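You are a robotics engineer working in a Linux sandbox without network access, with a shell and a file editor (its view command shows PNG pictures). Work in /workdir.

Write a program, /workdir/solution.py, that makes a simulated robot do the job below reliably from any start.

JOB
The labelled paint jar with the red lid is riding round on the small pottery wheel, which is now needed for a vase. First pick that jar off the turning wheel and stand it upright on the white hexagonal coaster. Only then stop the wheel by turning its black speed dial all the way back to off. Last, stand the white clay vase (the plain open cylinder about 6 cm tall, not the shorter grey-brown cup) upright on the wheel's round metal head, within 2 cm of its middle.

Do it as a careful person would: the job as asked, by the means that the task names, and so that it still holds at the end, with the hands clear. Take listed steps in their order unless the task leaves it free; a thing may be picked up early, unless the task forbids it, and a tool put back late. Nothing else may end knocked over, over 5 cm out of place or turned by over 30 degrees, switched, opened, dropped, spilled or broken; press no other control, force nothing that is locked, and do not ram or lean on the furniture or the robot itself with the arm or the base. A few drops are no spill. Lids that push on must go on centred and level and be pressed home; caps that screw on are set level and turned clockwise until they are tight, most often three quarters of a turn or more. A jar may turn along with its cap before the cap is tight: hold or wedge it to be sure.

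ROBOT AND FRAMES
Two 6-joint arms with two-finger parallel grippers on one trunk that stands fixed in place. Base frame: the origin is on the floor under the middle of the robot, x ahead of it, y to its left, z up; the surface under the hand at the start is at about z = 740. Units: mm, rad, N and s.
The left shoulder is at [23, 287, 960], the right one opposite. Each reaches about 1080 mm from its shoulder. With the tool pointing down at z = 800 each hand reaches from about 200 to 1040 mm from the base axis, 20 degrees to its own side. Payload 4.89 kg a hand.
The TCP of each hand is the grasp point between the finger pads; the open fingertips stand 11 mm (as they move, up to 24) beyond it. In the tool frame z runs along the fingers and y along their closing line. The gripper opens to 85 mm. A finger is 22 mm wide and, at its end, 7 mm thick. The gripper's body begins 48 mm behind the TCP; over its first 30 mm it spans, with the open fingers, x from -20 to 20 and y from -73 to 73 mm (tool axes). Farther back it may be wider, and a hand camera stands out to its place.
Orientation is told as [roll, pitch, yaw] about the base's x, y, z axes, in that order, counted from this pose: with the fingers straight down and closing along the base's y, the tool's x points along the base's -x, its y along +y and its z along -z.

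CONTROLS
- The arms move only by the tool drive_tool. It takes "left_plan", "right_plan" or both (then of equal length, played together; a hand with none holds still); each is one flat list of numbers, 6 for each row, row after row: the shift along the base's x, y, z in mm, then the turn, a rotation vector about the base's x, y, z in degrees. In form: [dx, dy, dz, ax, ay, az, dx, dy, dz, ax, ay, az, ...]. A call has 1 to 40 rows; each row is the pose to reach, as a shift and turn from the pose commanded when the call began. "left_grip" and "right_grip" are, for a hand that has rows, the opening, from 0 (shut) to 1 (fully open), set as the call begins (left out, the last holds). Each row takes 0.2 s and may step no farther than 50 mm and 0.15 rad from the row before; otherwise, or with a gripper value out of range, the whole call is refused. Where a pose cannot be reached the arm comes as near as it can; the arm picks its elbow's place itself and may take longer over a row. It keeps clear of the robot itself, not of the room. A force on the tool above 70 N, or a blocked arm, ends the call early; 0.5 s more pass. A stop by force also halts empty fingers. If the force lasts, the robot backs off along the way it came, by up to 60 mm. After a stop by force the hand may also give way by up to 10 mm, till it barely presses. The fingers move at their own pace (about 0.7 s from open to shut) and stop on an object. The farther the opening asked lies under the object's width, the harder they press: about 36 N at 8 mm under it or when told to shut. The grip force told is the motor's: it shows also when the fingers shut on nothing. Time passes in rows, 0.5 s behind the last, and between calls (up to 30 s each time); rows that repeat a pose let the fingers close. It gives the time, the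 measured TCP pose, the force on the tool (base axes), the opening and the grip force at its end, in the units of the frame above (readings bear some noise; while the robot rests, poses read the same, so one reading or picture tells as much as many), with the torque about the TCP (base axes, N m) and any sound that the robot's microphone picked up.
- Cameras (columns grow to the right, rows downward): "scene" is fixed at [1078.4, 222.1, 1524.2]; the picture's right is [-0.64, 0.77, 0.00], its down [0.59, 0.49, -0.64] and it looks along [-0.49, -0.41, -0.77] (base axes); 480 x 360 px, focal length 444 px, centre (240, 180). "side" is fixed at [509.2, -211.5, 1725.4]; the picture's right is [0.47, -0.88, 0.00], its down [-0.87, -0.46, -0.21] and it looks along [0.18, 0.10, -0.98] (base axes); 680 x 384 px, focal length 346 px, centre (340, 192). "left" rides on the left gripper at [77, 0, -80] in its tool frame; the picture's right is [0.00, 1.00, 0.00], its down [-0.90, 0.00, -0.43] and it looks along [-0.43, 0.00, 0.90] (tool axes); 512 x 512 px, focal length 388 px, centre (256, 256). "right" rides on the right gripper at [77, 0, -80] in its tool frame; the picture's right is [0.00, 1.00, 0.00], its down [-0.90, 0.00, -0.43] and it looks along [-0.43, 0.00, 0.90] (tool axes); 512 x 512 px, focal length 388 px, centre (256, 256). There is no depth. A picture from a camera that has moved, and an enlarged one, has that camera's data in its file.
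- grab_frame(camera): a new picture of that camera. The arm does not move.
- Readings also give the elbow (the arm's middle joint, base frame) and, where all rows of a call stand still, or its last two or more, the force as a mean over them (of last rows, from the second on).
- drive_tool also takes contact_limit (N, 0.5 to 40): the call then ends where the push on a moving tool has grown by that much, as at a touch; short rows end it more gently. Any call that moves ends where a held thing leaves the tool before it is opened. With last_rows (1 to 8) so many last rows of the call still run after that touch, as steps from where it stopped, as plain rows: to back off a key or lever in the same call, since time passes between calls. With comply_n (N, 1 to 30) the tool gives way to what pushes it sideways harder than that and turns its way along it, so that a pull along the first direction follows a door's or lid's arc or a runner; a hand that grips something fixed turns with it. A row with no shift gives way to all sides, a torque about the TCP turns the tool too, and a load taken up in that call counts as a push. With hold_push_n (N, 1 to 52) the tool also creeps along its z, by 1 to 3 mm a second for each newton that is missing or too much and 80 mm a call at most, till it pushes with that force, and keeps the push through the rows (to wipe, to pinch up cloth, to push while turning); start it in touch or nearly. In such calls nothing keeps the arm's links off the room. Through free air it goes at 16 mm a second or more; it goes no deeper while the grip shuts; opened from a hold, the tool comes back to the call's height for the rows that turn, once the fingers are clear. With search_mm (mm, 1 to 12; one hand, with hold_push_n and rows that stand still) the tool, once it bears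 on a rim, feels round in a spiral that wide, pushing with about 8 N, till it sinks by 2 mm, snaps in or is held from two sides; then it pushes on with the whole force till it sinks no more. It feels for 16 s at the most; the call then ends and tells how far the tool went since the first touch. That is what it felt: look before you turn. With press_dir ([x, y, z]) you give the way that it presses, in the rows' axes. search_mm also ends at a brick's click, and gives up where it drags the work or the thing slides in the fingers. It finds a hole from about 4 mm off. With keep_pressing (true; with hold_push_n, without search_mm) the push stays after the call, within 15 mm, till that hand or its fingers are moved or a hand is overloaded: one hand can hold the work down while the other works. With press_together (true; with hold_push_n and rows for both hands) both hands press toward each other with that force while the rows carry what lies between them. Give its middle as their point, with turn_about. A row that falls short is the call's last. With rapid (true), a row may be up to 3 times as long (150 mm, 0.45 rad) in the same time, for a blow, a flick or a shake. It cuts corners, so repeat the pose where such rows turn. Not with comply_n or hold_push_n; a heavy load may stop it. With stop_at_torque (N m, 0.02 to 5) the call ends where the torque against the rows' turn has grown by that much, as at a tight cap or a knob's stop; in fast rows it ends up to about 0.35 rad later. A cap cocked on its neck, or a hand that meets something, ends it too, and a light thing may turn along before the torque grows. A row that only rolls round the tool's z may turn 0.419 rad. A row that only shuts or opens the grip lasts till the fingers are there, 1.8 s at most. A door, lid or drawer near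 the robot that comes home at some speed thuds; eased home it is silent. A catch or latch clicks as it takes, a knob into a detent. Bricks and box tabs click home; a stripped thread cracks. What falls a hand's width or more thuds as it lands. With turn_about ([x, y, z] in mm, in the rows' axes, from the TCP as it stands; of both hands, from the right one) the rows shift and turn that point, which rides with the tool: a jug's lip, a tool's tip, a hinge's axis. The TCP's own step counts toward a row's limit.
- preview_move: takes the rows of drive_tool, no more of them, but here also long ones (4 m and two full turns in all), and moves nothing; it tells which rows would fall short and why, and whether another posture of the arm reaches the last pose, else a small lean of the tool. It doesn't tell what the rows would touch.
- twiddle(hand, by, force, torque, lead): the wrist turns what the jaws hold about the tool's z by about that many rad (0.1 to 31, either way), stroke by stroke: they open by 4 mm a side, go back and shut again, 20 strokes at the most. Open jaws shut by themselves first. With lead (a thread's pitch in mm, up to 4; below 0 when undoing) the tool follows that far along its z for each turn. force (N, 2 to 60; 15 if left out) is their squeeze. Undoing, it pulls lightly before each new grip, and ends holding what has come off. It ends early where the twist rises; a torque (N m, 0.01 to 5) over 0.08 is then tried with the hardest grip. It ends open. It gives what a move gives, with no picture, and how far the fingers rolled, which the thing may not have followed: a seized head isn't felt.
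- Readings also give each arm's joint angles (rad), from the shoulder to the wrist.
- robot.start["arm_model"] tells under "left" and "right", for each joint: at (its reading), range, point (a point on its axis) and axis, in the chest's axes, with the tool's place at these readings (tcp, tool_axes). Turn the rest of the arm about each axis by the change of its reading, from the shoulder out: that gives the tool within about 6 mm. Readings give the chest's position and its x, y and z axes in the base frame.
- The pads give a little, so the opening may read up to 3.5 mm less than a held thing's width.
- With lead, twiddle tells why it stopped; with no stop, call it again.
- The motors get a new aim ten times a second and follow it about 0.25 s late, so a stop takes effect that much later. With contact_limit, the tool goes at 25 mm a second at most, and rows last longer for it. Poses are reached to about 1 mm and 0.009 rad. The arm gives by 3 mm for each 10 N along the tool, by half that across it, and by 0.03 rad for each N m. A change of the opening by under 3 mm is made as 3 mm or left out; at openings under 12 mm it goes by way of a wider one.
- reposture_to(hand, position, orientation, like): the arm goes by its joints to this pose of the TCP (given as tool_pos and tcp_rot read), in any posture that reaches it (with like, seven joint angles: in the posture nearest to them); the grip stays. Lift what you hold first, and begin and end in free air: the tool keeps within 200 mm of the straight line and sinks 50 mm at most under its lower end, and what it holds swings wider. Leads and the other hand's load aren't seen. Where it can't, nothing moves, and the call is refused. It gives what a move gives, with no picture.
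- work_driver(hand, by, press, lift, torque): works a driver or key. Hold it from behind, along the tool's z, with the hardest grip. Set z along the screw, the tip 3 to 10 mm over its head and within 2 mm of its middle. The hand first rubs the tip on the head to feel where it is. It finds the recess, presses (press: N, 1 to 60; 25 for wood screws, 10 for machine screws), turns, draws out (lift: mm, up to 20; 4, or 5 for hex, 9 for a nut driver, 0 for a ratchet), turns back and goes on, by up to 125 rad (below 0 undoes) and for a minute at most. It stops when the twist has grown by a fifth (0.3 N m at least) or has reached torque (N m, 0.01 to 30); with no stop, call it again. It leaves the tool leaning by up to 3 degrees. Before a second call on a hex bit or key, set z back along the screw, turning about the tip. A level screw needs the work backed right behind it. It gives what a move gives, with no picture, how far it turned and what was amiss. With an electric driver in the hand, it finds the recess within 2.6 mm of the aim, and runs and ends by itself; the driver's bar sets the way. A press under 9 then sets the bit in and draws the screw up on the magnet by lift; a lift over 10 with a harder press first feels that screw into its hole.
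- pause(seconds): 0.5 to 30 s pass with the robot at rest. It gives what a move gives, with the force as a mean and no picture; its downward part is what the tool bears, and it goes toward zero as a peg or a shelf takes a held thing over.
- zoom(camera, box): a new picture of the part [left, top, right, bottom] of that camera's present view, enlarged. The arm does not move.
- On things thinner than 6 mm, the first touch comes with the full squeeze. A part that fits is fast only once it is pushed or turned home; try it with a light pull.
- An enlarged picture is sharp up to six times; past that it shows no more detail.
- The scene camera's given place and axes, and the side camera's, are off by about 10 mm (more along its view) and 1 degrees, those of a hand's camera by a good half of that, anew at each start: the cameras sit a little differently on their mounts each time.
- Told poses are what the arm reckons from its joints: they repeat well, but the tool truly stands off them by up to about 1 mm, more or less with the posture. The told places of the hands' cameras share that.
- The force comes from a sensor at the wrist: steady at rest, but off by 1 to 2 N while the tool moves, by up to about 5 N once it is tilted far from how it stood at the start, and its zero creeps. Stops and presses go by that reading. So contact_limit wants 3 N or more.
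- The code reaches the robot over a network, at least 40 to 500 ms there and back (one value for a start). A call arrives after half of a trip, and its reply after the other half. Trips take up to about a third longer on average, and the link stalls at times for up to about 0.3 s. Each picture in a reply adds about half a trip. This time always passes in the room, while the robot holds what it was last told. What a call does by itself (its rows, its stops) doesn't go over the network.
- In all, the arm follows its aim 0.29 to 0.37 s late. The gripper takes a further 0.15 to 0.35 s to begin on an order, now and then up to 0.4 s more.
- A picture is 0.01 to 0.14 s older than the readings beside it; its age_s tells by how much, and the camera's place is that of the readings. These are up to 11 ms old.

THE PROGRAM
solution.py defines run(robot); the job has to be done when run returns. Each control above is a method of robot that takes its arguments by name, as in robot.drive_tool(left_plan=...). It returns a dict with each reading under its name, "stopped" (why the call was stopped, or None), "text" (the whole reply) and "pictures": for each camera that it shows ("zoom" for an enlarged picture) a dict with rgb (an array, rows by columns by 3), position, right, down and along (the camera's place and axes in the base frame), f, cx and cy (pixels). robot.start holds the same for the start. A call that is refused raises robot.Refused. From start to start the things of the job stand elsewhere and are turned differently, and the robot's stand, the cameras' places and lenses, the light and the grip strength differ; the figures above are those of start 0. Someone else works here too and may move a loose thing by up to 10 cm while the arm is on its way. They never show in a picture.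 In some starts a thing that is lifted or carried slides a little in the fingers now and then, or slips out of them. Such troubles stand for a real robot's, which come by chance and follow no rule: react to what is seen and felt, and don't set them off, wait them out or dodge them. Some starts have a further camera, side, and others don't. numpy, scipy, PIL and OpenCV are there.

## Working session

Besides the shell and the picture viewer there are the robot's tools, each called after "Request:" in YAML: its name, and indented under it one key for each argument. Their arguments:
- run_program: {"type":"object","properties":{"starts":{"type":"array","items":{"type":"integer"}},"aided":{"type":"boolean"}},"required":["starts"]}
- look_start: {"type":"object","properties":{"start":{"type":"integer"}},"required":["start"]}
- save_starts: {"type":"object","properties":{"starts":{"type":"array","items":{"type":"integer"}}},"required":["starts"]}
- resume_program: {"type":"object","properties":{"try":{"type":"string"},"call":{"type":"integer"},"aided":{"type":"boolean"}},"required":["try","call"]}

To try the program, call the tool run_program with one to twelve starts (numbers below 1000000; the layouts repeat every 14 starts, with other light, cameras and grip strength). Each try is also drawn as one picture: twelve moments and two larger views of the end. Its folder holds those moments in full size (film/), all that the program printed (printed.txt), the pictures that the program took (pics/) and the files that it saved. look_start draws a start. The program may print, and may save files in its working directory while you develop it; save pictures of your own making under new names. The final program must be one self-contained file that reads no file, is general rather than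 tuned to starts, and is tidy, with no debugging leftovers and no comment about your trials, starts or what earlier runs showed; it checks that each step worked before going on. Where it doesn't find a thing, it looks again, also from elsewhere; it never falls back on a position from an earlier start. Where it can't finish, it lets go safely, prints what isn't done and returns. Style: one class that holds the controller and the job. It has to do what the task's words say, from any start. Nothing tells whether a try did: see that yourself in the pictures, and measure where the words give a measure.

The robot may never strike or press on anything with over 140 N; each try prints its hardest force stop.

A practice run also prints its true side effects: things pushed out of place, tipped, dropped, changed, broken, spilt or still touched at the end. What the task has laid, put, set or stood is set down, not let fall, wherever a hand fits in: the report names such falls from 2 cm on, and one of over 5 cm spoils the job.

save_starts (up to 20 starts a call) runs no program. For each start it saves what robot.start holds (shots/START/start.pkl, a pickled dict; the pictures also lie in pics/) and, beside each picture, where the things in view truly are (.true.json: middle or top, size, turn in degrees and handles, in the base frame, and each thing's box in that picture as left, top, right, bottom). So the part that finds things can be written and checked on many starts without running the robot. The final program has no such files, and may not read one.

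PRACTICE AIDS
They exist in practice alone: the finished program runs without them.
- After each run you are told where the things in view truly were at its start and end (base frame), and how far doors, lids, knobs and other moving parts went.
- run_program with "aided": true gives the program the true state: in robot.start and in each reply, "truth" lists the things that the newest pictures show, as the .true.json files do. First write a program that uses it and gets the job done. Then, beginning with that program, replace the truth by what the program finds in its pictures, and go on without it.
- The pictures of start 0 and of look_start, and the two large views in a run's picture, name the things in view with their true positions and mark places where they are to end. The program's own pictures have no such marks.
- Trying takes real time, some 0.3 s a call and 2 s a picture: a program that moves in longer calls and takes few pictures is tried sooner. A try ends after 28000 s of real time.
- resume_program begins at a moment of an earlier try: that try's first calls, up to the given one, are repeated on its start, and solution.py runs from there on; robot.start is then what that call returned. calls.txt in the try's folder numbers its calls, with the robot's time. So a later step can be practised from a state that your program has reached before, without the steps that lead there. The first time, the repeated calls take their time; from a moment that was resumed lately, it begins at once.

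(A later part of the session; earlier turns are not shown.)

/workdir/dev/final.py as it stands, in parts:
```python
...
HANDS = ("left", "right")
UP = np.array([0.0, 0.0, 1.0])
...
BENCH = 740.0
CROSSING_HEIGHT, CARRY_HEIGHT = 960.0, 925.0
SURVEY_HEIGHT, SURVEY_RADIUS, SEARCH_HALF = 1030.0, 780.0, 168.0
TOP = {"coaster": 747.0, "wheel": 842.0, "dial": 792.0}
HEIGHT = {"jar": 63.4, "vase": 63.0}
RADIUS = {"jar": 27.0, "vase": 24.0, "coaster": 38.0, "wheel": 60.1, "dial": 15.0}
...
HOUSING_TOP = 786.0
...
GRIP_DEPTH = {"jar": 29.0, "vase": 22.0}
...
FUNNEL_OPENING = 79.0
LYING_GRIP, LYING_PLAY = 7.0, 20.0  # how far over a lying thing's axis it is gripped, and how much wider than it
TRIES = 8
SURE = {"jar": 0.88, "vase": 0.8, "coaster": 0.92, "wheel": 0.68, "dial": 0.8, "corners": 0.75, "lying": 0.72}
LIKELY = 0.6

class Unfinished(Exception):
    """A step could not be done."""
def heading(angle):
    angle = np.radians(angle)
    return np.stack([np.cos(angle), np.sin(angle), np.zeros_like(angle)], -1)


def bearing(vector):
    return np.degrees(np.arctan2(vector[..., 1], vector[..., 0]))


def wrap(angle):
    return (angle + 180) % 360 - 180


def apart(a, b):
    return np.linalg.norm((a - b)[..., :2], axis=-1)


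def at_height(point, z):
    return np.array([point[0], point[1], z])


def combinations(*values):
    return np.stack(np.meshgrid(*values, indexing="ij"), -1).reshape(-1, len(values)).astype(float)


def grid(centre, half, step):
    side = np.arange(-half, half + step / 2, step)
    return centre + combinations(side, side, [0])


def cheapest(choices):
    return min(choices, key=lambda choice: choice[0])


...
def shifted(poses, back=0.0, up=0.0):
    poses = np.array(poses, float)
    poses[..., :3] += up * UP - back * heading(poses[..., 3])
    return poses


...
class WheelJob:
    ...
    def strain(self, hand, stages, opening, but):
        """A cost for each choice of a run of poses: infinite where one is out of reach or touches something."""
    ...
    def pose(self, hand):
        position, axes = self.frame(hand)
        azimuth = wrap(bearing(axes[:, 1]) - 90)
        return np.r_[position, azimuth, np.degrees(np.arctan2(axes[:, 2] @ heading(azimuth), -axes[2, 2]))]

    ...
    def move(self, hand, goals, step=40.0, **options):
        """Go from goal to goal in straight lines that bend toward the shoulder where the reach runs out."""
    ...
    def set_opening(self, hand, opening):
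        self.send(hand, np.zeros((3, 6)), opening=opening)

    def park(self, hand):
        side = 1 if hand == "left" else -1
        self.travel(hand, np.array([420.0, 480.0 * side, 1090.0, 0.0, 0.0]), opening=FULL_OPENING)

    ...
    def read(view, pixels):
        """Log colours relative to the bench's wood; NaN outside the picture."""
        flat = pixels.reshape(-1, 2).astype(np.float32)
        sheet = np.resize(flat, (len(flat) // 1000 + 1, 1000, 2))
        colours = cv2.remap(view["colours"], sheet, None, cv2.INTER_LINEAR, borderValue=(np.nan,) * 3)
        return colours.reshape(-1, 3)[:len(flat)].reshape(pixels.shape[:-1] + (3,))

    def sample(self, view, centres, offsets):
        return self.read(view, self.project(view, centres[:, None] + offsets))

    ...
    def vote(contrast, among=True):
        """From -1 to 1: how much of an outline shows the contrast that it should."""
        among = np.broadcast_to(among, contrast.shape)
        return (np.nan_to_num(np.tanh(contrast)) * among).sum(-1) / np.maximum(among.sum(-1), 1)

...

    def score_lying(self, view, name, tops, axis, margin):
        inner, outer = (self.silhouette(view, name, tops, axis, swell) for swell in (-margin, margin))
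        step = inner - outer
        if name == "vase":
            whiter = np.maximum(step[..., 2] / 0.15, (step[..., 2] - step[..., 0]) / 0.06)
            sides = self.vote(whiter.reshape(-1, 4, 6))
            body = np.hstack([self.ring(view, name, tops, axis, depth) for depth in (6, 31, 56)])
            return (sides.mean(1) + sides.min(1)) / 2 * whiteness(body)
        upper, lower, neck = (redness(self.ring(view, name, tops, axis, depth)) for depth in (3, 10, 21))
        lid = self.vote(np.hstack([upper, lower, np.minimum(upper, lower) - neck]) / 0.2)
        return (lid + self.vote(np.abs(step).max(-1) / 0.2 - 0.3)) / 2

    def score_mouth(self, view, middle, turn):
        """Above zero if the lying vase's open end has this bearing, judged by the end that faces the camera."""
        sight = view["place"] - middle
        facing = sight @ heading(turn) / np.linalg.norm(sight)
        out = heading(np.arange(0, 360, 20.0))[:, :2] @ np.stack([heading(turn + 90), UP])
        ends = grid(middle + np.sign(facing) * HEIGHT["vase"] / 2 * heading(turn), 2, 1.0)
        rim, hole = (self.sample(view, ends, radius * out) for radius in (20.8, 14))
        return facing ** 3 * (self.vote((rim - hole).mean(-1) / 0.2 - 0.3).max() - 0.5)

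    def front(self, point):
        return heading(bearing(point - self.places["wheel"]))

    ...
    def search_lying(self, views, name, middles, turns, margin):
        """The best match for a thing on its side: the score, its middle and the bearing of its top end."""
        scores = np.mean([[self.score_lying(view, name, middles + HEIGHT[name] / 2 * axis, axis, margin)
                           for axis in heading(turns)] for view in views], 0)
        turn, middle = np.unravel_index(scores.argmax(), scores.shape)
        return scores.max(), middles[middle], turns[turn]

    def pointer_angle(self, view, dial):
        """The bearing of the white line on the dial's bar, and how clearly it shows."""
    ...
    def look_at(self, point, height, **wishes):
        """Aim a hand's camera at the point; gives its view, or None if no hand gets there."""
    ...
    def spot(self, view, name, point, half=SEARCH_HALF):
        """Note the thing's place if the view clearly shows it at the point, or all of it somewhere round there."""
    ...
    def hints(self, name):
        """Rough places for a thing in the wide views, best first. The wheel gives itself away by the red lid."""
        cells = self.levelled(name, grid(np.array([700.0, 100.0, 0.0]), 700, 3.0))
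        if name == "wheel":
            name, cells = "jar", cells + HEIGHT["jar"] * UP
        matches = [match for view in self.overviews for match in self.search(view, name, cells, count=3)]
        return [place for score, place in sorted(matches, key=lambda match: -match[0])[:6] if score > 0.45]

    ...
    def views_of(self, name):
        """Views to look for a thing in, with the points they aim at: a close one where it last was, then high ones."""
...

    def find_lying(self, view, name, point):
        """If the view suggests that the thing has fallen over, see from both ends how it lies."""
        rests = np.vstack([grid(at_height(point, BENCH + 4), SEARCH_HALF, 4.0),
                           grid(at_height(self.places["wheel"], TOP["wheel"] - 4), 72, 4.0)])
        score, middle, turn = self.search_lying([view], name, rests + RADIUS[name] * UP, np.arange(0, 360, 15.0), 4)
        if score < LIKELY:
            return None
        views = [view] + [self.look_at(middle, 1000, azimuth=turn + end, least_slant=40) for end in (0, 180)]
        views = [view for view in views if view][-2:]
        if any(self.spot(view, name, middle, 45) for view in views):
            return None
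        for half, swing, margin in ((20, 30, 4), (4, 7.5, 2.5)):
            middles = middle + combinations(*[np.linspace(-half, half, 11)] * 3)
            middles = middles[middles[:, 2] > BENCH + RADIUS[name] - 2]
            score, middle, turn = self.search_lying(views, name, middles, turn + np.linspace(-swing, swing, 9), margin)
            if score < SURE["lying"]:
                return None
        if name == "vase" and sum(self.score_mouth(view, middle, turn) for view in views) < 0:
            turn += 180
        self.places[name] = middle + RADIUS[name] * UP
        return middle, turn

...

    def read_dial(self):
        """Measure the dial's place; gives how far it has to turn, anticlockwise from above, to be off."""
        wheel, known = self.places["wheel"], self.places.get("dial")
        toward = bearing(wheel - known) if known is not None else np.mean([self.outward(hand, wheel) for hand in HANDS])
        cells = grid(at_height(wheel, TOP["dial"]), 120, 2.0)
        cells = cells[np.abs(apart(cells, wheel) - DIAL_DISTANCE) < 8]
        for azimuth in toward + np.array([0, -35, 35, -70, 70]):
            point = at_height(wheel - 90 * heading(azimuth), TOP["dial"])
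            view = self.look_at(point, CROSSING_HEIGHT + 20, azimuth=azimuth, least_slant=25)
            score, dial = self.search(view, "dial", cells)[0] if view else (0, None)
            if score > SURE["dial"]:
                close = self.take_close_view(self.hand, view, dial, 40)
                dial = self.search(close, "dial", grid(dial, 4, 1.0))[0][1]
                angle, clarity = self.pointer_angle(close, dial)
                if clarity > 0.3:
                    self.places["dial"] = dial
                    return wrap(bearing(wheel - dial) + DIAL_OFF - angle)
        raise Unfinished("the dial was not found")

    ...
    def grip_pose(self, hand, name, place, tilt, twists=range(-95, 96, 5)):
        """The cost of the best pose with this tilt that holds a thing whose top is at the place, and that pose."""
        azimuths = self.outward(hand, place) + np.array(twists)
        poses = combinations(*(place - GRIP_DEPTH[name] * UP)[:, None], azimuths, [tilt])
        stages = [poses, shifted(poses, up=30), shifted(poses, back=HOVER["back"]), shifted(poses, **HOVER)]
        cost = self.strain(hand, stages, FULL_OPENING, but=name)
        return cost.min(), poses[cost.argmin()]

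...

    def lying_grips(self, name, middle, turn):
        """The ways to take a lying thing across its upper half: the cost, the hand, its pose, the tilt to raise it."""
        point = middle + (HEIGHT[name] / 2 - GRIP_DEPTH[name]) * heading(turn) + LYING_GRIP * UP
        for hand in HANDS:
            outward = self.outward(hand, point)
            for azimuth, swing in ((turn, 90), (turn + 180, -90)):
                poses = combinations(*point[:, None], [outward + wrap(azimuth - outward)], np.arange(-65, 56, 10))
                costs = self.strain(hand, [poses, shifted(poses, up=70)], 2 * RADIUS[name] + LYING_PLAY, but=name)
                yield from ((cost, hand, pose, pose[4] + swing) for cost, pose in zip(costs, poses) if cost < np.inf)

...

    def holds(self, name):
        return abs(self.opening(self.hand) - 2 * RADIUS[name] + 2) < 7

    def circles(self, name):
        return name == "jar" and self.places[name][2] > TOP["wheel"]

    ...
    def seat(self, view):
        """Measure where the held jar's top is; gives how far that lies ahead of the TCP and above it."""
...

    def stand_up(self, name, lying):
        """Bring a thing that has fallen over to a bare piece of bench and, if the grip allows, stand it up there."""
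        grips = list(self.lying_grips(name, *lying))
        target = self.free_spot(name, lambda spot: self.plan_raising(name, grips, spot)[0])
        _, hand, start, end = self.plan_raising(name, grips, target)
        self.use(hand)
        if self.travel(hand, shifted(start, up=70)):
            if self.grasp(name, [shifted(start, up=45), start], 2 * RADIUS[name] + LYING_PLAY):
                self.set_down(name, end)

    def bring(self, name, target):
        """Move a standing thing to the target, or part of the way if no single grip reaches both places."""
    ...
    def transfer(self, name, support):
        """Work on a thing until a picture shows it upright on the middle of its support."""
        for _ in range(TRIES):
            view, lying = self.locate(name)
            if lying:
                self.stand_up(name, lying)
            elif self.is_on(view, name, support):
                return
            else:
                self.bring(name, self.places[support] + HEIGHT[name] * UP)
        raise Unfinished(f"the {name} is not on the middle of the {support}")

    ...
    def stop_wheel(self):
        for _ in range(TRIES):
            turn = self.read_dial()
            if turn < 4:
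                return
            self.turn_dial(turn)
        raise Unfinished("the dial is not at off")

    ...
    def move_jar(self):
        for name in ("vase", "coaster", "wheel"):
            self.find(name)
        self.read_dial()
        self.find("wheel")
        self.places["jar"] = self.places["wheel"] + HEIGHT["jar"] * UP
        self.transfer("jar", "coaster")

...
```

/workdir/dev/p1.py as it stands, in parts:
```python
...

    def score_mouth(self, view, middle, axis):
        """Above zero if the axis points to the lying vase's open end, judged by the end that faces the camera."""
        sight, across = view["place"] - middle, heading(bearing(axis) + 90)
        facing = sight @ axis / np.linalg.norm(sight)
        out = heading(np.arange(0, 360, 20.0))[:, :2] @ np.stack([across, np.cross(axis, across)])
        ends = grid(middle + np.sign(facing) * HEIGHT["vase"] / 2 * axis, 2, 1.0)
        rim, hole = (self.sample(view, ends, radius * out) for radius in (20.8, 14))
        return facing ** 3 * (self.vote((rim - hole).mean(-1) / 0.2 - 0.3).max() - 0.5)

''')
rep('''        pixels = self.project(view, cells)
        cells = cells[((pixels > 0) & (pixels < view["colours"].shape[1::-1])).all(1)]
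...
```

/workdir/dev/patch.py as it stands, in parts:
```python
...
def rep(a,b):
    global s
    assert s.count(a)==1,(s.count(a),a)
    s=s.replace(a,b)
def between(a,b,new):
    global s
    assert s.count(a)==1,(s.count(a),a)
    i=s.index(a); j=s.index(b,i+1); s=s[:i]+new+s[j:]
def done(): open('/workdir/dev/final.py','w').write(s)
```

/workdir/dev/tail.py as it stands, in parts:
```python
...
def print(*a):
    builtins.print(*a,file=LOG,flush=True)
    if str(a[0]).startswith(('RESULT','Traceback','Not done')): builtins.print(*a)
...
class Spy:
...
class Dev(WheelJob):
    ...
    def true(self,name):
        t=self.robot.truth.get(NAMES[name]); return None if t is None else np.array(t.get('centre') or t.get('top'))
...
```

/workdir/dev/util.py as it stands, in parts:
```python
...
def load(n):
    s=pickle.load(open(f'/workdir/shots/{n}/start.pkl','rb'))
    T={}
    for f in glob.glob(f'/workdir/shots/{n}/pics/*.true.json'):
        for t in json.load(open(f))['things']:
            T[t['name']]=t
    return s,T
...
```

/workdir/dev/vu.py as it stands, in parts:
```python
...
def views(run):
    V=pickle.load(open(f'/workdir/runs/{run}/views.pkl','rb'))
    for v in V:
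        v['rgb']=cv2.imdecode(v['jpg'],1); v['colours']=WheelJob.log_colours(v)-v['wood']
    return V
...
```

```bash
cd /workdir && cat dev/tail.py dev/build.sh dev/show.sh dev/ev.py dev/patch.py dev/vu.py; cat dev/exp22.py; ls dev runs
```

```text
# ================= dev wrapper =================
import pickle, time, traceback, builtins
LOG=open('log.txt','w')
def print(*a):
    builtins.print(*a,file=LOG,flush=True)
    if str(a[0]).startswith(('RESULT','Traceback','Not done')): builtins.print(*a)
np.set_printoptions(suppress=True, precision=1, linewidth=200)
NAMES={'jar':'red paint jar','vase':'dry clay vase','coaster':'hexagonal clay coaster','dial':'wheel speed dial','wheel':'top of the wheel head'}
class Spy:
    def __init__(s,robot):
        s._r=robot; s.start=robot.start; s.Refused=robot.Refused; s.truth={}; s.n=0; s.note(robot.start)
    def note(s,o):
        for t in o.get('truth') or []:
            old=s.truth.get(t['name']); s.truth[t['name']]=t
            if old and t['name'] not in ('wheel head','red paint jar lid') and ('centre' in t or 'top' in t):
                a,b=(np.array(x.get('centre') or x.get('top')) for x in (old,t))
                W=s.truth.get('top of the wheel head')
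                if t['name']=='red paint jar' and W and abs(b[2]-872)<2 and t.get('tilt',0)<2:
                    ra,rb=(apart(x,np.array(W['top'])) for x in (a,b))
                    if abs(ra-rb)>1.5 or rb<13: print(f'      TRUTH orbit {rb:.1f}')
                elif np.linalg.norm(a-b)>3 or abs(old.get('tilt',0)-t.get('tilt',0))>2 or abs(old.get('now',0)-t.get('now',0))>0.5:
                    print('      TRUTH',t['name'],b,'tilt',t.get('tilt'),'now',t.get('now'))
    def __getattr__(s,k):
        def call(**kw):
            o=getattr(s._r,k)(**kw); s.n+=1
            if k=='drive_tool':
                h='left' if 'left_plan' in kw else 'right'
                ex={a:round(b,2) for a,b in kw.items() if not a.endswith('plan')}
                R=Rotation.from_euler('xyz',o[h+'_tcp_rot']).as_matrix()@FINGERS_DOWN; az=wrap(bearing(R[:,1])-90); tl=np.degrees(np.arctan2(R[:,2]@heading(az),-R[2,2]))
                print(f"  #{s.n} t={o['time_s']:.1f} {h[0]} rows={len(kw[h+'_plan'])//6} {ex} ->",np.r_[o[h+'_tool_pos'],az,tl],'F',np.array(o[h+'_ft_force']),'T',[round(x,2) for x in o[h+'_torque']],'open',o[h+'_opening'],o[h+'_grip_force'],(o['stopped'] or '').split(';')[0],' '.join(l for l in o['text'].split('\n') if 'sound' in l.lower() or 'heard' in l.lower()))
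            else: print(f'  #{s.n}',k,kw)
            s.note(o); return o
        return call
class Dev(WheelJob):
    saved=[]
    def true(self,name):
        t=self.robot.truth.get(NAMES[name]); return None if t is None else np.array(t.get('centre') or t.get('top'))
    def __init__(self,robot):
        self.saved=[]; super().__init__(robot)
    def make_view(self,camera,picture):
        v=super().make_view(camera,picture); v['id']=len(self.saved)
        self.saved.append(dict(camera=camera,jpg=cv2.imencode('.png',picture['rgb'])[1],wood=self.wood[camera],searches=[],n=self.robot.n,held=getattr(self,'held',None),pose=self.pose(camera) if camera in HANDS else None,truth=dict(self.robot.truth),**{k:v[k] for k in('f','centre','place','axes')}))
        return v
    def search(self,view,name,cells,count=1):
        m=super().search(view,name,cells,max(count,2)); t=self.true(name)
        self.saved[view['id']]['searches'].append((name,cells.mean(0),np.ptp(cells[:,0])/2,m,t))
        print('    search',name,'z',round(m[0][1][2]) if m[0][1] is not None else 0,[(round(float(a),2),None if b is None else b[:2].round(1).tolist()) for a,b in m],'err',None if t is None or m[0][1] is None else (m[0][1]-t)[:2])
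        return m[:count]
    def search_lying(self,views,name,*a):
        m=super().search_lying(views,name,*a); t=self.true(name); print('    lying',name,len(views),round(float(m[0]),2),m[1],round(m[2]),'err',None if t is None else m[1]-t); return m
    def seat(self,view):
        r=super().seat(view); t=self.true(self.held); p=self.pose(self.hand)
        print('    seat',r,'err',None if t is None else np.array([heading(p[3]),UP])@(self.places[self.held]-t-[0,0,33.4 if self.held=='jar' else 31.5])); return r
    def pointer_angle(self,view,dial):
        a,c=super().pointer_angle(view,dial); print(f"    pointer to turn {wrap(bearing(self.places['wheel']-dial)+60-a):.1f} clarity {c:.2f}"); return a,c
    def calibrate(self,hand,picture):
        q=self.mounts[hand][2]; super().calibrate(hand,picture)
        if q!=self.mounts[hand][2]: print('    mount',hand,self.mounts[hand][0]-LENS_PLACE,round(self.mounts[hand][2],2))
def traced(name):
    def f(self,*a,**k):
        print(name,*[x for x in a if not isinstance(x,dict) and not callable(x)]); r=getattr(WheelJob,name)(self,*a,**k)
        if r is not None and not isinstance(r,dict): print('  =',name,r)
        return r
    setattr(Dev,name,f)
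for _n in ['find','read_dial','turn_dial','let_go','pick','set_down','stop_wheel','park','free_spot','transfer','stand_up','find_lying','aim_jar']:
    if hasattr(WheelJob,_n): traced(_n)
def run(robot):
    j=Dev(Spy(robot))
    try: j.run()
    except Unfinished as e: print('Not done',e)
    except Exception: print(traceback.format_exc())
    pickle.dump(j.saved,open('views.pkl','wb'))
#!/bin/sh
cd /workdir/dev; if [ "$1" = final ]; then cp final.py ../solution.py; else cat final.py tail.py $1 > ../solution.py; fi; python -m py_compile ../solution.py && echo built; rm -rf ../__pycache__
#!/bin/sh
# show.sh run-dir [from-pattern] [to-pattern]
grep -v -e "pause {" -e "grab_frame" -e "zoom {" /workdir/runs/$1/log.txt | sed -n "/${2:-.}/,/${3:-ZZZ}/p" | sed -e 's/ T \[[^]]*\]//' -e "s/'//g" -e 's/  */ /g' | cut -c1-${W:-200}
import sys,re,glob
for pat in sys.argv[1:]:
  for d in sorted(glob.glob(f'/workdir/runs/{pat}'),key=lambda d:int(d.split('start')[1].split('_')[0])):
    out=[];L=open(d+'/log.txt').read().split('\n'); began=False
    for l in L:
        l=re.sub(r' +',' ',l.strip())
        if l.startswith('pick '): out.append('| '+l.split()[1]+l.split()[2][0].upper()+str(round(float(l.replace(']',' ').split()[-1])))); began=True
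        elif l.startswith('= pick False'): out.append('FAIL')
        elif l.startswith('seat'): out.append(re.sub(r'\[ ','[',l[5:]).replace(' err ','e'))
        elif 'left the tool' in l: out.append('DROP'+l.split()[0])
        elif 'thud' in l: out.append('THUD')
        elif l.startswith('find') and began: out.append(l.split()[0]+':'+l.split()[1])
        elif l.startswith(('free_spot','stand_up','turn_dial')): out.append(l.split()[0])
        elif l.startswith(('Not done','Traceback')): out.append(l)
        elif 'TRUTH hexag' in l: out.append('coaster-moved')
        elif 'stopped in' in l and 'as much as was asked' not in l: out.append('STOP('+l.split('hand):')[-1][:40]+')')
    print(d.split('/')[-1],' '.join(out))
s=open('/workdir/dev/final.py').read()
def rep(a,b):
    global s
    assert s.count(a)==1,(s.count(a),a)
    s=s.replace(a,b)
def between(a,b,new):
    global s
    assert s.count(a)==1,(s.count(a),a)
    i=s.index(a); j=s.index(b,i+1); s=s[:i]+new+s[j:]
def done(): open('/workdir/dev/final.py','w').write(s)
from util import *
from final import *
np.set_printoptions(suppress=True,precision=2,linewidth=170)
J=WheelJob.__new__(WheelJob)
def views(run):
    V=pickle.load(open(f'/workdir/runs/{run}/views.pkl','rb'))
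    for v in V:
        v['rgb']=cv2.imdecode(v['jpg'],1); v['colours']=WheelJob.log_colours(v)-v['wood']
    return V
def rings(v,base,prof,u=UP,sc=2,gain=1.6):
    im=cv2.resize(np.clip(v['rgb']*gain,0,255).astype(np.uint8),None,fx=sc,fy=sc,interpolation=cv2.INTER_CUBIC)
    a=np.cross(u,[0.3,0.5,0.1]); a/=np.linalg.norm(a); b=np.cross(u,a); t=np.radians(np.arange(0,360,4))[:,None]
    for h,r in prof:
        p=(J.project(v,base+h*u+r*(np.cos(t)*a+np.sin(t)*b))+0.5)*sc-0.5
        for q in p: cv2.circle(im,(int(round(q[0])),int(round(q[1]))),1,(0,255,0),-1)
    return im

class Lay(Dev):
    def run(self):
        rng=np.random.default_rng(int(self.robot.start['left_tool_pos'][0]*10))
        for name in ("vase", "coaster", "wheel"): self.find(name)
        self.read_dial(); self.inspect("wheel"); self.places["jar"]=self.places["wheel"]+HEIGHT["jar"]*UP
        f=self.front(self.places['dial']); l=np.cross(UP,f); W=self.places['wheel']
        for name in ('jar','vase'):
            src=self.places[name]
            for _ in range(200):
                spot=at_height(W+rng.uniform(190,380)*f+rng.uniform(-170,150)*l,BENCH+RADIUS[name]+12)
                if min(apart(spot,self.places[o]) for o in ('vase','jar') if o!=name)>110 and apart(spot,self.places['coaster'])>60: break
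            c,hand,pose=min([(*self.grip_pose(h,name,src,t),h) for h in HANDS for t in (45,50)],key=lambda c:c[0]),None,None
            if np.isinf(c[0]): continue
            hand,pose=c[2],c[1]
            if not self.pick(name,hand,pose): continue
            p=self.pose(hand); az=self.outward(hand,spot)+rng.uniform(-80,80)
            goal=np.r_[spot,az,p[4]-90]
            if self.slack(hand,goal[None])[0]<10: goal[3]=self.outward(hand,spot)+80
            self.travel(hand,np.r_[spot[:2],925,goal[3],p[4]]); self.move(hand,[np.r_[spot[:2],925,goal[3:]],shifted(goal,up=20)])
            self.move(hand,[shifted(goal,up=-20)],step=2,contact_limit=4); self.let_go()
            self.places[name]=at_height(spot,803)
            for k in range(2):
                for kw in (dict(height=960),dict(height=1030),dict(height=930,least_slant=45)):
                    v=self.look_at(spot+np.r_[rng.uniform(-50,50,2),0]*(len(kw)==1),azimuth=wrap(goal[3]+180*k) if len(kw)>1 else None,**kw)
                    if v is not None: self.saved[v['id']]['lying']=(name,goal[3],dict(self.robot.truth))
def run(robot):
    j=Lay(Spy(robot))
    try: j.run()
    except Exception: print(traceback.format_exc())
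    pickle.dump(j.saved,open('views.pkl','wb'))
dev:
__pycache__
ba.py
base.py
build.sh
c.txt
cal.pkl
crops.py
ev.py
exp1.py
exp20.py
exp21.py
exp22.py
exp23.py
exp24.py
exp25.py
fcal.py
fcal2.py
final.py
final_v1.py
final_v2.py
fing.py
geo.py
geo2.py
geo3.py
held.py
held2.py
hex.pkl
kin.py
lifts.py
m.png
m2.png
mont.py
mount.py
mounts.pkl
p1.py
p2.py
p3.py
p4.py
patch.py
per.py
show.sh
side.py
side2.py
sim2d.py
t_cal.py
t_conf.py
t_det.py
t_f1.py
t_f2.py
t_f3.py
t_f4.py
t_hex.py
t_hex2.py
t_hex3.py
t_hex4.py
t_ly.py
t_ly2.py
t_ly3.py
t_m.py
t_mouth.py
t_plan.py
t_raise.py
t_sure.py
t_vase.py
t_vase2.py
tail.py
tr.py
tr2.py
util.py
v.txt
vase_c.pkl
vu.py

runs:
002_start2
003_start10
003_start2
003_start4
003_start5
006_start2
007_start0
007_start1
007_start13
007_start2
007_start3
007_start5
008_start0
008_start1
008_start13
008_start2
009_start10
009_start11
009_start12
009_start3
009_start4
009_start5
009_start6
009_start7
009_start8
009_start9
010_start8
011_start8
012_start14
012_start16
012_start18
012_start19
012_start24
012_start25
013_start10
013_start4
013_start5
014_start10
014_start4
014_start5
014_start6
015_start10
015_start11
015_start2
015_start4
015_start5
015_start6
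016_start16
016_start18
016_start19
016_start20
016_start25
016_start26
017_start14
017_start16
017_start18
017_start19
017_start20
017_start25
017_start26
018_start28
018_start29
018_start30
018_start41
019_start31
019_start32
019_start33
019_start34
019_start35
019_start36
019_start41
```

```bash
cd /workdir && cp dev/final.py dev/final_v3.py && python dev/ev.py '01[5-9]_*' | grep -i drop | cut -c1-250; ls runs/019_start33; cat runs/019_start33/calls.txt | sed -n 30,60p | cut -c1-150; python - <<'E'
import pickle
V=pickle.load(open('/workdir/runs/019_start33/views.pkl','rb'))
t=V[-1]['truth']
for k,v in t.items(): print(k,v)
E
```

```text
019_start33 | jarL40 DROP#32 find_lying:jar find_lying:jar find_lying:jar find_lying:jar find_lying:jar find_lying:jar find_lying:jar find_lying:jar find_lying:jar find_lying:jar find_lying:jar find_lying:jar find_lying:jar find_lying:jar find_lying:
calls.txt
film
film.png
log.txt
pics
printed.txt
solution.py
views.pkl
30 96.1 s drive_tool
31 98.6 s drive_tool
32 100.9 s drive_tool
33 103.3 s drive_tool
34 105.9 s drive_tool
35 108.9 s drive_tool
36 110.1 s pause
37 110.4 s grab_frame
38 114.3 s drive_tool
39 115.6 s pause
40 115.8 s grab_frame
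41 120.4 s drive_tool
42 121.6 s pause
43 121.8 s grab_frame
44 123.2 s pause
45 123.4 s grab_frame
46 127.0 s drive_tool
47 128.2 s pause
48 128.4 s grab_frame
49 135.1 s drive_tool
50 136.3 s pause
51 136.4 s grab_frame
52 140.7 s drive_tool
53 141.8 s pause
54 142.0 s grab_frame
55 146.4 s drive_tool
56 147.6 s pause
57 147.9 s grab_frame
58 151.7 s drive_tool
59 153.0 s pause
60 153.2 s grab_frame
red paint jar {'name': 'red paint jar', 'centre': [491.0, 523.0, 773.0], 'size': [54.0, 54.0, 60.0], 'yaw': 126.0, 'tilt': 180, 'foot_top_z': [743.0, 803.0]}
hexagonal clay coaster {'name': 'hexagonal clay coaster', 'centre': [370.0, 382.0, 743.0], 'size': [76.0, 67.0, 7.0], 'yaw': 152.0, 'tilt': 0, 'foot_top_z': [740.0, 747.0]}
wheel speed dial {'name': 'wheel speed dial', 'centre': [645.0, 580.0, 794.0], 'handles': [[645.0, 580.0, 799.0]], 'moves': 'turns', 'axis': [0.0, 0.0, -1.0], 'pivot': [645.0, 580.0, 786.0], 'now': 60.0, 'shut_open': [0.0, 120.0]}
dry clay vase {'name': 'dry clay vase', 'centre': [319.0, 619.0, 771.0], 'size': [48.0, 47.0, 63.0], 'yaw': -59.0, 'tilt': 0, 'foot_top_z': [740.0, 803.0]}
top of the wheel head {'name': 'top of the wheel head', 'top': [750.0, 580.0, 842.0], 'size': [80.0, 80.0], 'yaw': 158.0}
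damp clay tile {'name': 'damp clay tile', 'centre': [603.0, 425.0, 752.0], 'size': [69.0, 69.0, 7.0], 'yaw': -90.0, 'tilt': 0, 'foot_top_z': [749.0, 756.0]}
red paint jar lid {'name': 'red paint jar lid', 'centre': [491.0, 523.0, 746.0], 'size': [51.0, 51.0, 13.0], 'yaw': 126.0, 'tilt': 180, 'foot_top_z': [740.0, 753.0]}
kitchen scale tare button {'name': 'kitchen scale tare button', 'centre': [584.0, 735.0, 759.0], 'handles': [[584.0, 735.0, 761.0]], 'moves': 'slides', 'axis': [0.0, 0.0, -1.0], 'now': -0.0, 'shut_open': [0.0, 2.0]}
damp clay cup {'name': 'damp clay cup', 'centre': [690.0, 435.0, 774.0], 'size': [50.0, 49.0, 51.0], 'yaw': -90.0, 'tilt': 0, 'foot_top_z': [749.0, 800.0]}
wheel head {'name': 'wheel head', 'centre': [750.0, 580.0, 838.0], 'moves': 'turns', 'axis': [0.0, 0.0, 1.0], 'pivot': [750.0, 580.0, 740.0], 'now': 109331.9, 'shut_open': [0.0, 180.0]}
lump of soft clay {'name': 'lump of soft clay', 'centre': [620.0, 34.0, 766.0], 'corners': [[639.0, 43.0, 763.0], [616.0, 54.0, 762.0], [597.0, 35.0, 763.0], [623.0, 13.0, 763.0]], 'top_z': 784.0}
ware board {'name': 'ware board', 'centre': [645.0, 355.0, 744.0], 'size': [240.0, 170.0, 9.0], 'yaw': -90.0, 'tilt': 0, 'foot_top_z': [740.0, 749.0]}
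mini pottery wheel {'name': 'mini pottery wheel', 'centre': [721.0, 580.0, 787.0], 'size': [176.0, 231.0, 93.0], 'yaw': -90.0, 'tilt': 0, 'foot_top_z': [740.0, 833.0]}
round clay coaster {'name': 'round clay coaster', 'centre': [600.0, 175.0, 743.0], 'size': [76.0, 77.0, 7.0], 'yaw': -90.0, 'tilt': 0, 'foot_top_z': [740.0, 747.0]}
damp clay bowl {'name': 'damp clay bowl', 'centre': [692.0, 350.0, 762.0], 'size': [63.0, 64.0, 26.0], 'yaw': -90.0, 'tilt': 0, 'foot_top_z': [749.0, 775.0]}
canvas board {'name': 'canvas board', 'centre': [645.0, 30.0, 746.0], 'size': [200.0, 170.0, 12.0], 'yaw': -90.0, 'tilt': 0, 'foot_top_z': [740.0, 752.0]}
unpainted clay star {'name': 'unpainted clay star', 'centre': [698.0, 274.0, 752.0], 'size': [57.0, 54.0, 7.0], 'yaw': -90.0, 'tilt': 0, 'foot_top_z': [749.0, 756.0]}
water sprayer trigger {'name': 'water sprayer trigger', 'centre': [869.0, 415.0, 920.0], 'handles': [[863.0, 415.0, 915.0]], 'moves': 'turns', 'axis': [0.0, -1.0, 0.0], 'pivot': [874.0, 415.0, 943.0], 'now': -0.0, 'shut_open': [0.0, 20.0]}
water sprayer {'name': 'water sprayer', 'centre': [900.0, 415.0, 852.0], 'size': [99.0, 52.0, 225.0], 'yaw': 0.0, 'tilt': 0, 'foot_top_z': [740.0, 965.0]}
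mini pottery wheel plug {'name': 'mini pottery wheel plug', 'centre': [993.0, 540.0, 852.0], 'size': [36.0, 40.0, 43.0], 'yaw': -90.0, 'tilt': 90, 'foot_top_z': [832.0, 872.0]}
mini pottery wheel cord {'name': 'mini pottery wheel cord', 'centre': [924.0, 563.0, 757.0], 'corners': [[982.0, 542.0, 815.0], [826.0, 580.0, 760.0], [829.0, 575.0, 756.0], [981.0, 536.0, 772.0]], 'top_z': 822.0}
grinding disc {'name': 'grinding disc', 'centre': [862.0, 753.0, 746.0], 'size': [132.0, 132.0, 12.0], 'yaw': -90.0, 'tilt': 0, 'foot_top_z': [740.0, 752.0]}
clay dryer plug {'name': 'clay dryer plug', 'centre': [993.0, 770.0, 852.0], 'size': [36.0, 40.0, 43.0], 'yaw': -90.0, 'tilt': 90, 'foot_top_z': [832.0, 872.0]}
kitchen scale {'name': 'kitchen scale', 'centre': [670.0, 790.0, 749.0], 'size': [170.0, 220.0, 18.0], 'yaw': -90.0, 'tilt': 0, 'foot_top_z': [740.0, 758.0]}
heat dial {'name': 'heat dial', 'centre': [795.0, 900.0, 860.0], 'handles': [[790.0, 900.0, 860.0]], 'moves': 'turns', 'axis': [1.0, 0.0, 0.0], 'pivot': [803.0, 900.0, 860.0], 'now': 0.0, 'shut_open': [0.0, 120.0]}
clay pinch bowl {'name': 'clay pinch bowl', 'centre': [667.0, -488.0, 751.0], 'size': [59.0, 58.0, 20.0], 'yaw': -90.0, 'tilt': 0, 'foot_top_z': [741.0, 761.0]}
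sanding sponge {'name': 'sanding sponge', 'centre': [643.0, -328.0, 753.0], 'corners': [[677.0, -350.0, 760.0], [680.0, -298.0, 752.0], [606.0, -305.0, 755.0], [609.0, -359.0, 754.0]], 'top_z': 766.0}
clay chiminea {'name': 'clay chiminea', 'centre': [715.0, -415.0, 792.0], 'size': [85.0, 48.0, 102.0], 'yaw': -106.0, 'tilt': 0, 'foot_top_z': [741.0, 843.0]}
emery cloth {'name': 'emery cloth', 'centre': [741.0, -250.0, 743.0], 'corners': [[867.0, -258.0, 740.0], [824.0, -216.0, 740.0], [666.0, -226.0, 743.0], [647.0, -296.0, 744.0]], 'top_z': 755.0, 'own_corners': [[691.0, -224.0, 755.0], [647.0, -296.0, 744.0], [858.0, -263.0, 745.0], [824.0, -216.0, 740.0]], 'lies_open': 1.0}
pink sponge {'name': 'pink sponge', 'centre': [800.0, -165.0, 756.0], 'corners': [[847.0, -191.0, 769.0], [842.0, -131.0, 743.0], [753.0, -139.0, 743.0], [758.0, -199.0, 757.0]], 'top_z': 772.0}
paper towel {'name': 'paper towel', 'centre': [712.0, -514.0, 741.0], 'corners': [[831.0, -607.0, 740.0], [792.0, -369.0, 741.0], [629.0, -380.0, 740.0], [652.0, -688.0, 742.0]], 'top_z': 747.0, 'own_corners': [[629.0, -380.0, 740.0], [652.0, -688.0, 742.0], [831.0, -607.0, 740.0], [792.0, -369.0, 741.0]], 'lies_open': 1.0}
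clay roller {'name': 'clay roller', 'centre': [705.0, 30.0, 765.0], 'size': [180.0, 26.0, 26.0], 'yaw': -90.0, 'tilt': 0, 'foot_top_z': [752.0, 778.0]}
care card {'name': 'care card', 'centre': [815.0, -60.0, 740.0], 'corners': [[881.0, -27.0, 740.0], [754.0, -18.0, 740.0], [749.0, -94.0, 740.0], [876.0, -103.0, 740.0]], 'top_z': 740.0, 'own_corners': [[749.0, -94.0, 740.0], [876.0, -103.0, 740.0], [881.0, -27.0, 740.0], [754.0, -18.0, 740.0]], 'lies_open': 1.0}
ball stylus {'name': 'ball stylus', 'centre': [871.0, -358.0, 745.0], 'size': [128.0, 10.0, 10.0], 'yaw': -61.0, 'tilt': 0, 'foot_top_z': [740.0, 749.0]}
clay stopper {'name': 'clay stopper', 'centre': [661.0, -527.0, 748.0], 'size': [18.0, 19.0, 13.0], 'yaw': -90.0, 'tilt': 0, 'foot_top_z': [741.0, 754.0]}
rubber stamp {'name': 'rubber stamp', 'centre': [905.0, -155.0, 777.0], 'size': [60.0, 30.0, 74.0], 'yaw': -80.0, 'tilt': 0, 'foot_top_z': [740.0, 814.0]}
wooden modelling spatula {'name': 'wooden modelling spatula', 'centre': [815.0, 33.0, 742.0], 'size': [150.0, 20.0, 5.0], 'yaw': 0.0, 'tilt': 0, 'foot_top_z': [740.0, 745.0]}
ink pad {'name': 'ink pad', 'centre': [933.0, -45.0, 747.0], 'size': [110.0, 75.0, 14.0], 'yaw': -90.0, 'tilt': 0, 'foot_top_z': [740.0, 754.0]}
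tall clay pot {'name': 'tall clay pot', 'centre': [722.0, -510.0, 761.0], 'size': [25.0, 25.0, 40.0], 'yaw': -90.0, 'tilt': 0, 'foot_top_z': [741.0, 781.0]}
clay ball {'name': 'clay ball', 'centre': [681.0, -610.0, 749.0], 'size': [9.0, 9.0, 8.0], 'yaw': -90.0, 'tilt': 0, 'foot_top_z': [745.0, 753.0]}
water jug {'name': 'water jug', 'centre': [865.0, 295.0, 812.0], 'size': [173.0, 120.0, 145.0], 'yaw': 160.0, 'tilt': 0, 'foot_top_z': [740.0, 885.0], 'handles': [[790.0, 322.0, 820.0]]}
water bowl {'name': 'water bowl', 'centre': [825.0, 135.0, 768.0], 'size': [136.0, 133.0, 56.0], 'yaw': -90.0, 'tilt': 0, 'foot_top_z': [740.0, 796.0]}
art brush {'name': 'art brush', 'centre': [998.0, 90.0, 864.0], 'size': [225.0, 9.0, 10.0], 'yaw': 5.0, 'tilt': 95, 'foot_top_z': [753.0, 976.0]}
steel modelling tool {'name': 'steel modelling tool', 'centre': [806.0, -469.0, 743.0], 'size': [90.0, 5.0, 5.0], 'yaw': 91.0, 'tilt': 0, 'foot_top_z': [740.0, 745.0]}
toothpick {'name': 'toothpick', 'centre': [765.0, -557.0, 742.0], 'size': [56.0, 2.0, 2.0], 'yaw': -168.0, 'tilt': 0, 'foot_top_z': [741.0, 743.0]}
miniature clay altar {'name': 'miniature clay altar', 'centre': [683.0, -624.0, 761.0], 'size': [84.0, 80.0, 40.0], 'yaw': -90.0, 'tilt': 0, 'foot_top_z': [741.0, 781.0]}
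small clay dish {'name': 'small clay dish', 'centre': [710.0, -553.0, 747.0], 'size': [38.0, 37.0, 12.0], 'yaw': -90.0, 'tilt': 1, 'foot_top_z': [741.0, 753.0]}
sandpaper {'name': 'sandpaper', 'centre': [878.0, -431.0, 745.0], 'corners': [[957.0, -473.0, 742.0], [903.0, -334.0, 755.0], [827.0, -375.0, 748.0], [852.0, -534.0, 740.0]], 'top_z': 755.0, 'own_corners': [[827.0, -375.0, 748.0], [840.0, -528.0, 740.0], [957.0, -473.0, 742.0], [903.0, -334.0, 755.0]], 'lies_open': 1.0}
maroon paint brush {'name': 'maroon paint brush', 'centre': [981.0, -201.0, 745.0], 'size': [158.0, 10.0, 10.0], 'yaw': 96.0, 'tilt': 0, 'foot_top_z': [740.0, 750.0]}
brush jar {'name': 'brush jar', 'centre': [983.0, 76.0, 815.0], 'size': [64.0, 62.0, 150.0], 'yaw': -90.0, 'tilt': 0, 'foot_top_z': [740.0, 890.0]}
ink pad lid {'name': 'ink pad lid', 'centre': [1007.0, -45.0, 745.0], 'handles': [[1045.0, -45.0, 744.0]], 'moves': 'turns', 'axis': [0.0, 1.0, 0.0], 'pivot': [969.0, -45.0, 751.0], 'now': 180.0, 'shut_open': [0.0, 180.0]}
ochre paint jar lid {'name': 'ochre paint jar lid', 'centre': [1005.0, 353.0, 797.0], 'size': [51.0, 51.0, 13.0], 'yaw': -90.0, 'tilt': 0, 'foot_top_z': [790.0, 803.0]}
slip pot {'name': 'slip pot', 'centre': [990.0, 180.0, 773.0], 'size': [70.0, 68.0, 65.0], 'yaw': -90.0, 'tilt': 0, 'foot_top_z': [740.0, 805.0]}
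ochre paint jar {'name': 'ochre paint jar', 'centre': [1005.0, 353.0, 770.0], 'size': [54.0, 54.0, 60.0], 'yaw': -90.0, 'tilt': 0, 'foot_top_z': [740.0, 800.0]}
blue paint jar lid {'name': 'blue paint jar lid', 'centre': [1005.0, 425.0, 797.0], 'size': [51.0, 51.0, 13.0], 'yaw': -90.0, 'tilt': 0, 'foot_top_z': [790.0, 803.0]}
```

```bash
cd /workdir/dev && cat > p5.py <<'E'
from patch import *
import patch
rep('"corners": 0.75, "lying": 0.72}\nLIKELY = 0.6','"corners": 0.75, "body": 0.72}\nLIKELY, POSSIBLE = 0.6, 0.45')
rep('def score_lying(self, view, name, tops, axis, margin):','def score_body(self, view, name, tops, axis, margin):')
between('    def score_mouth(','    def front(','''    def score_mouth(self, view, middle, axis):
        """Above zero if the axis points to the vase's open end, judged by the end that faces the camera."""
        sight = (view["place"] - middle) / np.linalg.norm(view["place"] - middle)
        facing, across = sight @ axis, np.cross(axis, sight)
        plane = np.array([across, np.cross(axis, across)]) / np.linalg.norm(across)
        ends = grid(middle + np.sign(facing) * HEIGHT["vase"] / 2 * axis, 2, 1.0)
        out = heading(np.arange(0, 360, 20.0))[:, :2] @ plane
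        rim, hole = (self.sample(view, ends, radius * out) for radius in (20.8, 14))
        return facing ** 3 * (self.vote((rim - hole).mean(-1) / 0.2 - 0.3).max() - 0.5)

''')
between('    def search_lying(','    def pointer_angle(','''    def search_body(self, views, name, middles, axes, margin):
        """The best match for a thing that may rest any way up: the score, its middle and its axis."""
        scores = np.mean([[self.score_body(view, name, middles + HEIGHT[name] / 2 * axis, axis, margin)
                           for axis in axes] for view in views], 0)
        axis, middle = np.unravel_index(scores.argmax(), scores.shape)
        return scores.max(), middles[middle], axes[axis]

''')
rep('if score > 0.45]','if score > POSSIBLE]')
between('    def find_lying(','    def read_dial(','''    def find_fallen(self, view, name, point):
        """If the view suggests that the thing has fallen near the point, measure its middle and axis from two sides."""
        floors = [(point, BENCH + 4, SEARCH_HALF), (self.places["dial"], HOUSING_TOP, 60),
                  (self.places["wheel"], TOP["wheel"] - 4, 72)]
        middles = np.vstack([grid(at_height(centre, z + RADIUS[name]), half, 4.0) for centre, z, half in floors])
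        axes = np.vstack([heading(np.arange(0, 360, 15.0)), UP, -UP])
        score, middle, axis = self.search_body([view], name, middles, axes, 4)
        if score < POSSIBLE:
            return None
        views = [view] + [self.look_at(middle, 1000, azimuth=bearing(axis) + end, least_slant=40) for end in (0, 180)]
        views = [view for view in views if view][-2:]
        for half, margin in ((24, 4), (4, 2.5)):
            middles = middle + combinations(*[np.linspace(-half, half, 13)] * 3)
            middles = middles[middles[:, 2] > BENCH + RADIUS[name] - 2]
            score, middle, axis = self.search_body(views, name, middles, axes, margin)
            if score < SURE["body"]:
                return None
            axes = Rotation.from_rotvec(np.linspace(-8, 8, 9)[:, None] * UP, degrees=True).apply(axis)
        if name == "vase" and sum(self.score_mouth(view, middle, axis) for view in views) < 0:
            axis = -axis
        self.places[name] = middle + (HEIGHT[name] / 2 if axis[2] else RADIUS[name]) * UP
        return middle, axis

    def locate(self, name):
        """Find the jar or the vase; gives the view that shows it and, unless it is upright, its middle and axis."""
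        for view, point in self.views_of(name):
            if self.spot(view, name, point):
                return view, None
            fallen = self.find_fallen(view, name, point)
            if fallen:
                return view, None if fallen[1] @ UP > 0.5 else fallen
        raise Unfinished(f"the {name} was not found")

''')
between('    def lying_grips(','    def holds(','''    def fallen_grips(self, name, middle, axis):
        """The ways to take a fallen thing: the cost, the hand, its pose and the tilt that would raise the thing."""
        for hand in HANDS:
            outward = self.outward(hand, middle)
            if axis[2]:
                poses = shifted(combinations(*middle[:, None], outward + np.arange(-90, 91, 15), [40, 50]), back=OFF_AXIS)
            else:
                point = middle + (HEIGHT[name] / 2 - GRIP_DEPTH[name]) * axis + OFF_AXIS * UP
                azimuths = outward + wrap(bearing(axis) + np.array([0, 180]) - outward)
                poses = combinations(*point[:, None], azimuths, np.arange(-65, 56, 10))
            costs = self.strain(hand, [poses, shifted(poses, up=70)], 2 * RADIUS[name] + PLAY, but=name)
            swings = -180 if axis[2] else 90 * heading(poses[:, 3]) @ axis
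            yield from (grip for grip in zip(costs, [hand] * len(poses), poses, poses[:, 4] + swings) if grip[0] < np.inf)

    def plan_raising(self, name, grips, target):
        """The cost, the hand and its poses to stand a fallen thing at the target, or else to lay it there crosswise."""
        laid = target + (GRIP_DEPTH[name] + RADIUS[name] + OFF_AXIS - HEIGHT[name]) * UP
        choices = [(np.inf,)]
        for taking, hand, start, tilt in grips:
            standing = abs(tilt) < 70
            setting, end = (self.grip_pose(hand, name, target, tilt) if standing
                            else self.grip_pose(hand, name, laid, tilt - np.copysign(90, tilt), twists=(-80, 80)))
            choices.append((taking + setting + (0 if standing else 1000), hand, start, end))
        return cheapest(choices)

''')
rep('LYING_GRIP, LYING_PLAY = 7.0, 20.0  # how far over a lying thing\'s axis it is gripped, and how much wider than it','OFF_AXIS, PLAY = 7.0, 20.0  # how far from a fallen thing\'s axis it is gripped, and how much wider the fingers open')
rep('return name == "jar" and self.places[name][2] > TOP["wheel"]','return name == "jar" and self.places[name][2] > TOP["wheel"] + HEIGHT[name] / 2')
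rep('def stand_up(self, name, lying):','def stand_up(self, name, fallen):')
rep('grips = list(self.lying_grips(name, *lying))','grips = list(self.fallen_grips(name, *fallen))')
rep('2 * RADIUS[name] + LYING_PLAY):','2 * RADIUS[name] + PLAY):')
rep('''            view, lying = self.locate(name)
            if lying:
                self.stand_up(name, lying)''','''            view, fallen = self.locate(name)
            if fallen:
                self.stand_up(name, fallen)''')
done()
E
python p5.py && grep -n -i "lying" final.py
python - <<'E'
s=open('/workdir/dev/tail.py').read()
a=s.index('    def search_lying'); b=s.index('    def seat(')
s=s[:a]+'''    def search_body(self,views,name,*a):
        m=super().search_body(views,name,*a); t=self.true(name); print('    body',name,[v['id'] for v in views],round(float(m[0]),2),m[1],round(bearing(m[2])),m[2][2],'err',None if t is None else m[1]-t); return m
'''+s[b:]
s=s.replace("'find_lying'","'find_fallen'")
open('/workdir/dev/tail.py','w').write(s)
E
cat > exp26.py <<'E'

class Drop(Dev):
    """practice only: let the thing fall in mid carry, again and again"""
    todo=None
    def carry(self,name,pose):
        if self.todo==name and self.holds(name):
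            self.todo=None; hand=self.hand; p=self.pose(hand); h=max(CARRY_HEIGHT,p[2])
            a=shifted(p,up=h-p[2]); b=shifted(pose,up=h-pose[2]); L=apart(a[:3],b[:3])
            d=self.rng.uniform(*self.span[name]); print('INJECT',name,round(d),'of',round(L))
            self.move(hand,[a,a+(b-a)*min(d/L,0.9)]); self.move(hand,[a+(b-a)*min((d+60)/L,1)],opening=2*RADIUS[name]+self.rng.uniform(3,12))
            self.set_opening(hand,0)
        return super().carry(name,pose)
    def run(self):
        self.rng=np.random.default_rng(int(self.robot.start['left_tool_pos'][0]*10)+SEED)
        self.span={'jar':(75,125),'vase':(20,120)}
        self.todo='jar'; self.move_jar(); print('RESULT jar',self.true('jar'),self.true('coaster'))
        for k in range(LOOPS):
            self.bring('jar',self.places['wheel']+HEIGHT['jar']*UP+np.array([8,0,0]))
            self.todo='jar'; self.transfer('jar','coaster'); print('RESULT jar',self.true('jar'),self.true('coaster'))
        self.stop_wheel(); self.todo='vase'; self.transfer('vase','wheel'); print('RESULT vase',self.true('vase'),self.true('wheel'))
        self.park(self.hand)
SEED,LOOPS=0,1
def run(robot):
    j=Drop(Spy(robot))
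    try: j.run()
    except Unfinished as e: print('Not done',e)
    except Exception: print(traceback.format_exc())
    pickle.dump(j.saved,open('views.pkl','wb'))
E
sh build.sh
```

```text
built
```

Request:
run_program:
  starts: [33]
  aided: true

```text
start 33: the program ran to its end; ended at 197 s after 77 calls; force stops 0; side effects: none; picture: runs/020_start33/film.png
truly, at the start (base frame, mm): red paint jar middle [746.0, 595.0, 872.0], turned 105.0 degrees; hexagonal clay coaster middle [370.0, 382.0, 743.0], turned 152.0 degrees; wheel speed dial middle [645.0, 580.0, 794.0], turned to 60.0 degrees (shut 0.0, open 120.0); dry clay vase middle [319.0, 619.0, 771.0], turned -59.0 degrees; top of the wheel head top [750.0, 580.0, 842.0], turned 115.0 degrees; damp clay tile middle [603.0, 425.0, 752.0], turned -90.0 degrees; red paint jar lid middle [746.0, 595.0, 899.0], turned 105.0 degrees; kitchen scale tare button middle [584.0, 735.0, 759.0], slid to -0.0 (shut 0.0, open 2.0); damp clay cup middle [690.0, 435.0, 774.0], turned -90.0 degrees; wheel head middle [750.0, 580.0, 838.0], turned to 2725.1 degrees (shut 0.0, open 180.0); lump of soft clay middle [620.0, 34.0, 766.0]; ware board middle [645.0, 355.0, 744.0], turned -90.0 degrees; mini pottery wheel middle [721.0, 580.0, 787.0], turned -90.0 degrees; round clay coaster middle [600.0, 175.0, 743.0], turned -90.0 degrees; damp clay bowl middle [692.0, 350.0, 762.0], turned -90.0 degrees; canvas board middle [645.0, 30.0, 746.0], turned -90.0 degrees
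truly, at the end (base frame, mm): red paint jar middle [370.0, 379.0, 777.0], turned -71.0 degrees; hexagonal clay coaster middle [370.0, 382.0, 743.0], turned 152.0 degrees; wheel speed dial middle [645.0, 580.0, 794.0], turned to 0.0 degrees (shut 0.0, open 120.0); dry clay vase middle [752.0, 579.0, 873.0], turned -100.0 degrees; top of the wheel head top [750.0, 580.0, 842.0], turned 178.0 degrees; red paint jar lid middle [370.0, 379.0, 804.0], turned -71.0 degrees; damp clay tile middle [603.0, 425.0, 752.0], turned -90.0 degrees; damp clay cup middle [690.0, 435.0, 774.0], turned -90.0 degrees; clay pinch bowl middle [667.0, -488.0, 751.0], turned -90.0 degrees; clay stopper middle [661.0, -527.0, 748.0], turned -90.0 degrees; wheel head middle [750.0, 580.0, 838.0], turned to 51388.2 degrees (shut 0.0, open 180.0); ware board middle [645.0, 355.0, 744.0], turned -90.0 degrees; sanding sponge middle [643.0, -328.0, 753.0]; clay chiminea middle [715.0, -415.0, 792.0], turned -106.0 degrees; clay ball middle [673.0, -615.0, 749.0], turned -90.0 degrees; damp clay bowl middle [692.0, 350.0, 762.0], turned -90.0 degrees
truly, parts that move: wheel speed dial turns from 0 (shut) to 120 (open) degrees: 60 at the start, -0 to 60.3 on the way, 0 at the end; kitchen scale tare button slides from 0 (shut) to 2 (open) mm: -0 at the start, -0 to -0 on the way, -0 at the end; wheel head turns from 0 (shut) to 180 (open) degrees: 2725.1 at the start, 2725.1 to 51389.9 on the way, 51388.2 at the end; water sprayer trigger turns from 0 (shut) to 20 (open) degrees: -0 at the start, -0 to -0 on the way, -0 at the end; heat dial turns from 0 (shut) to 120 (open) degrees: 0 at the start, 0 to 0 on the way, 0 at the end; top drawer slides from 0 (shut) to 304 (open) mm: 0 at the start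, 0 to 0 on the way, 0 at the end
```

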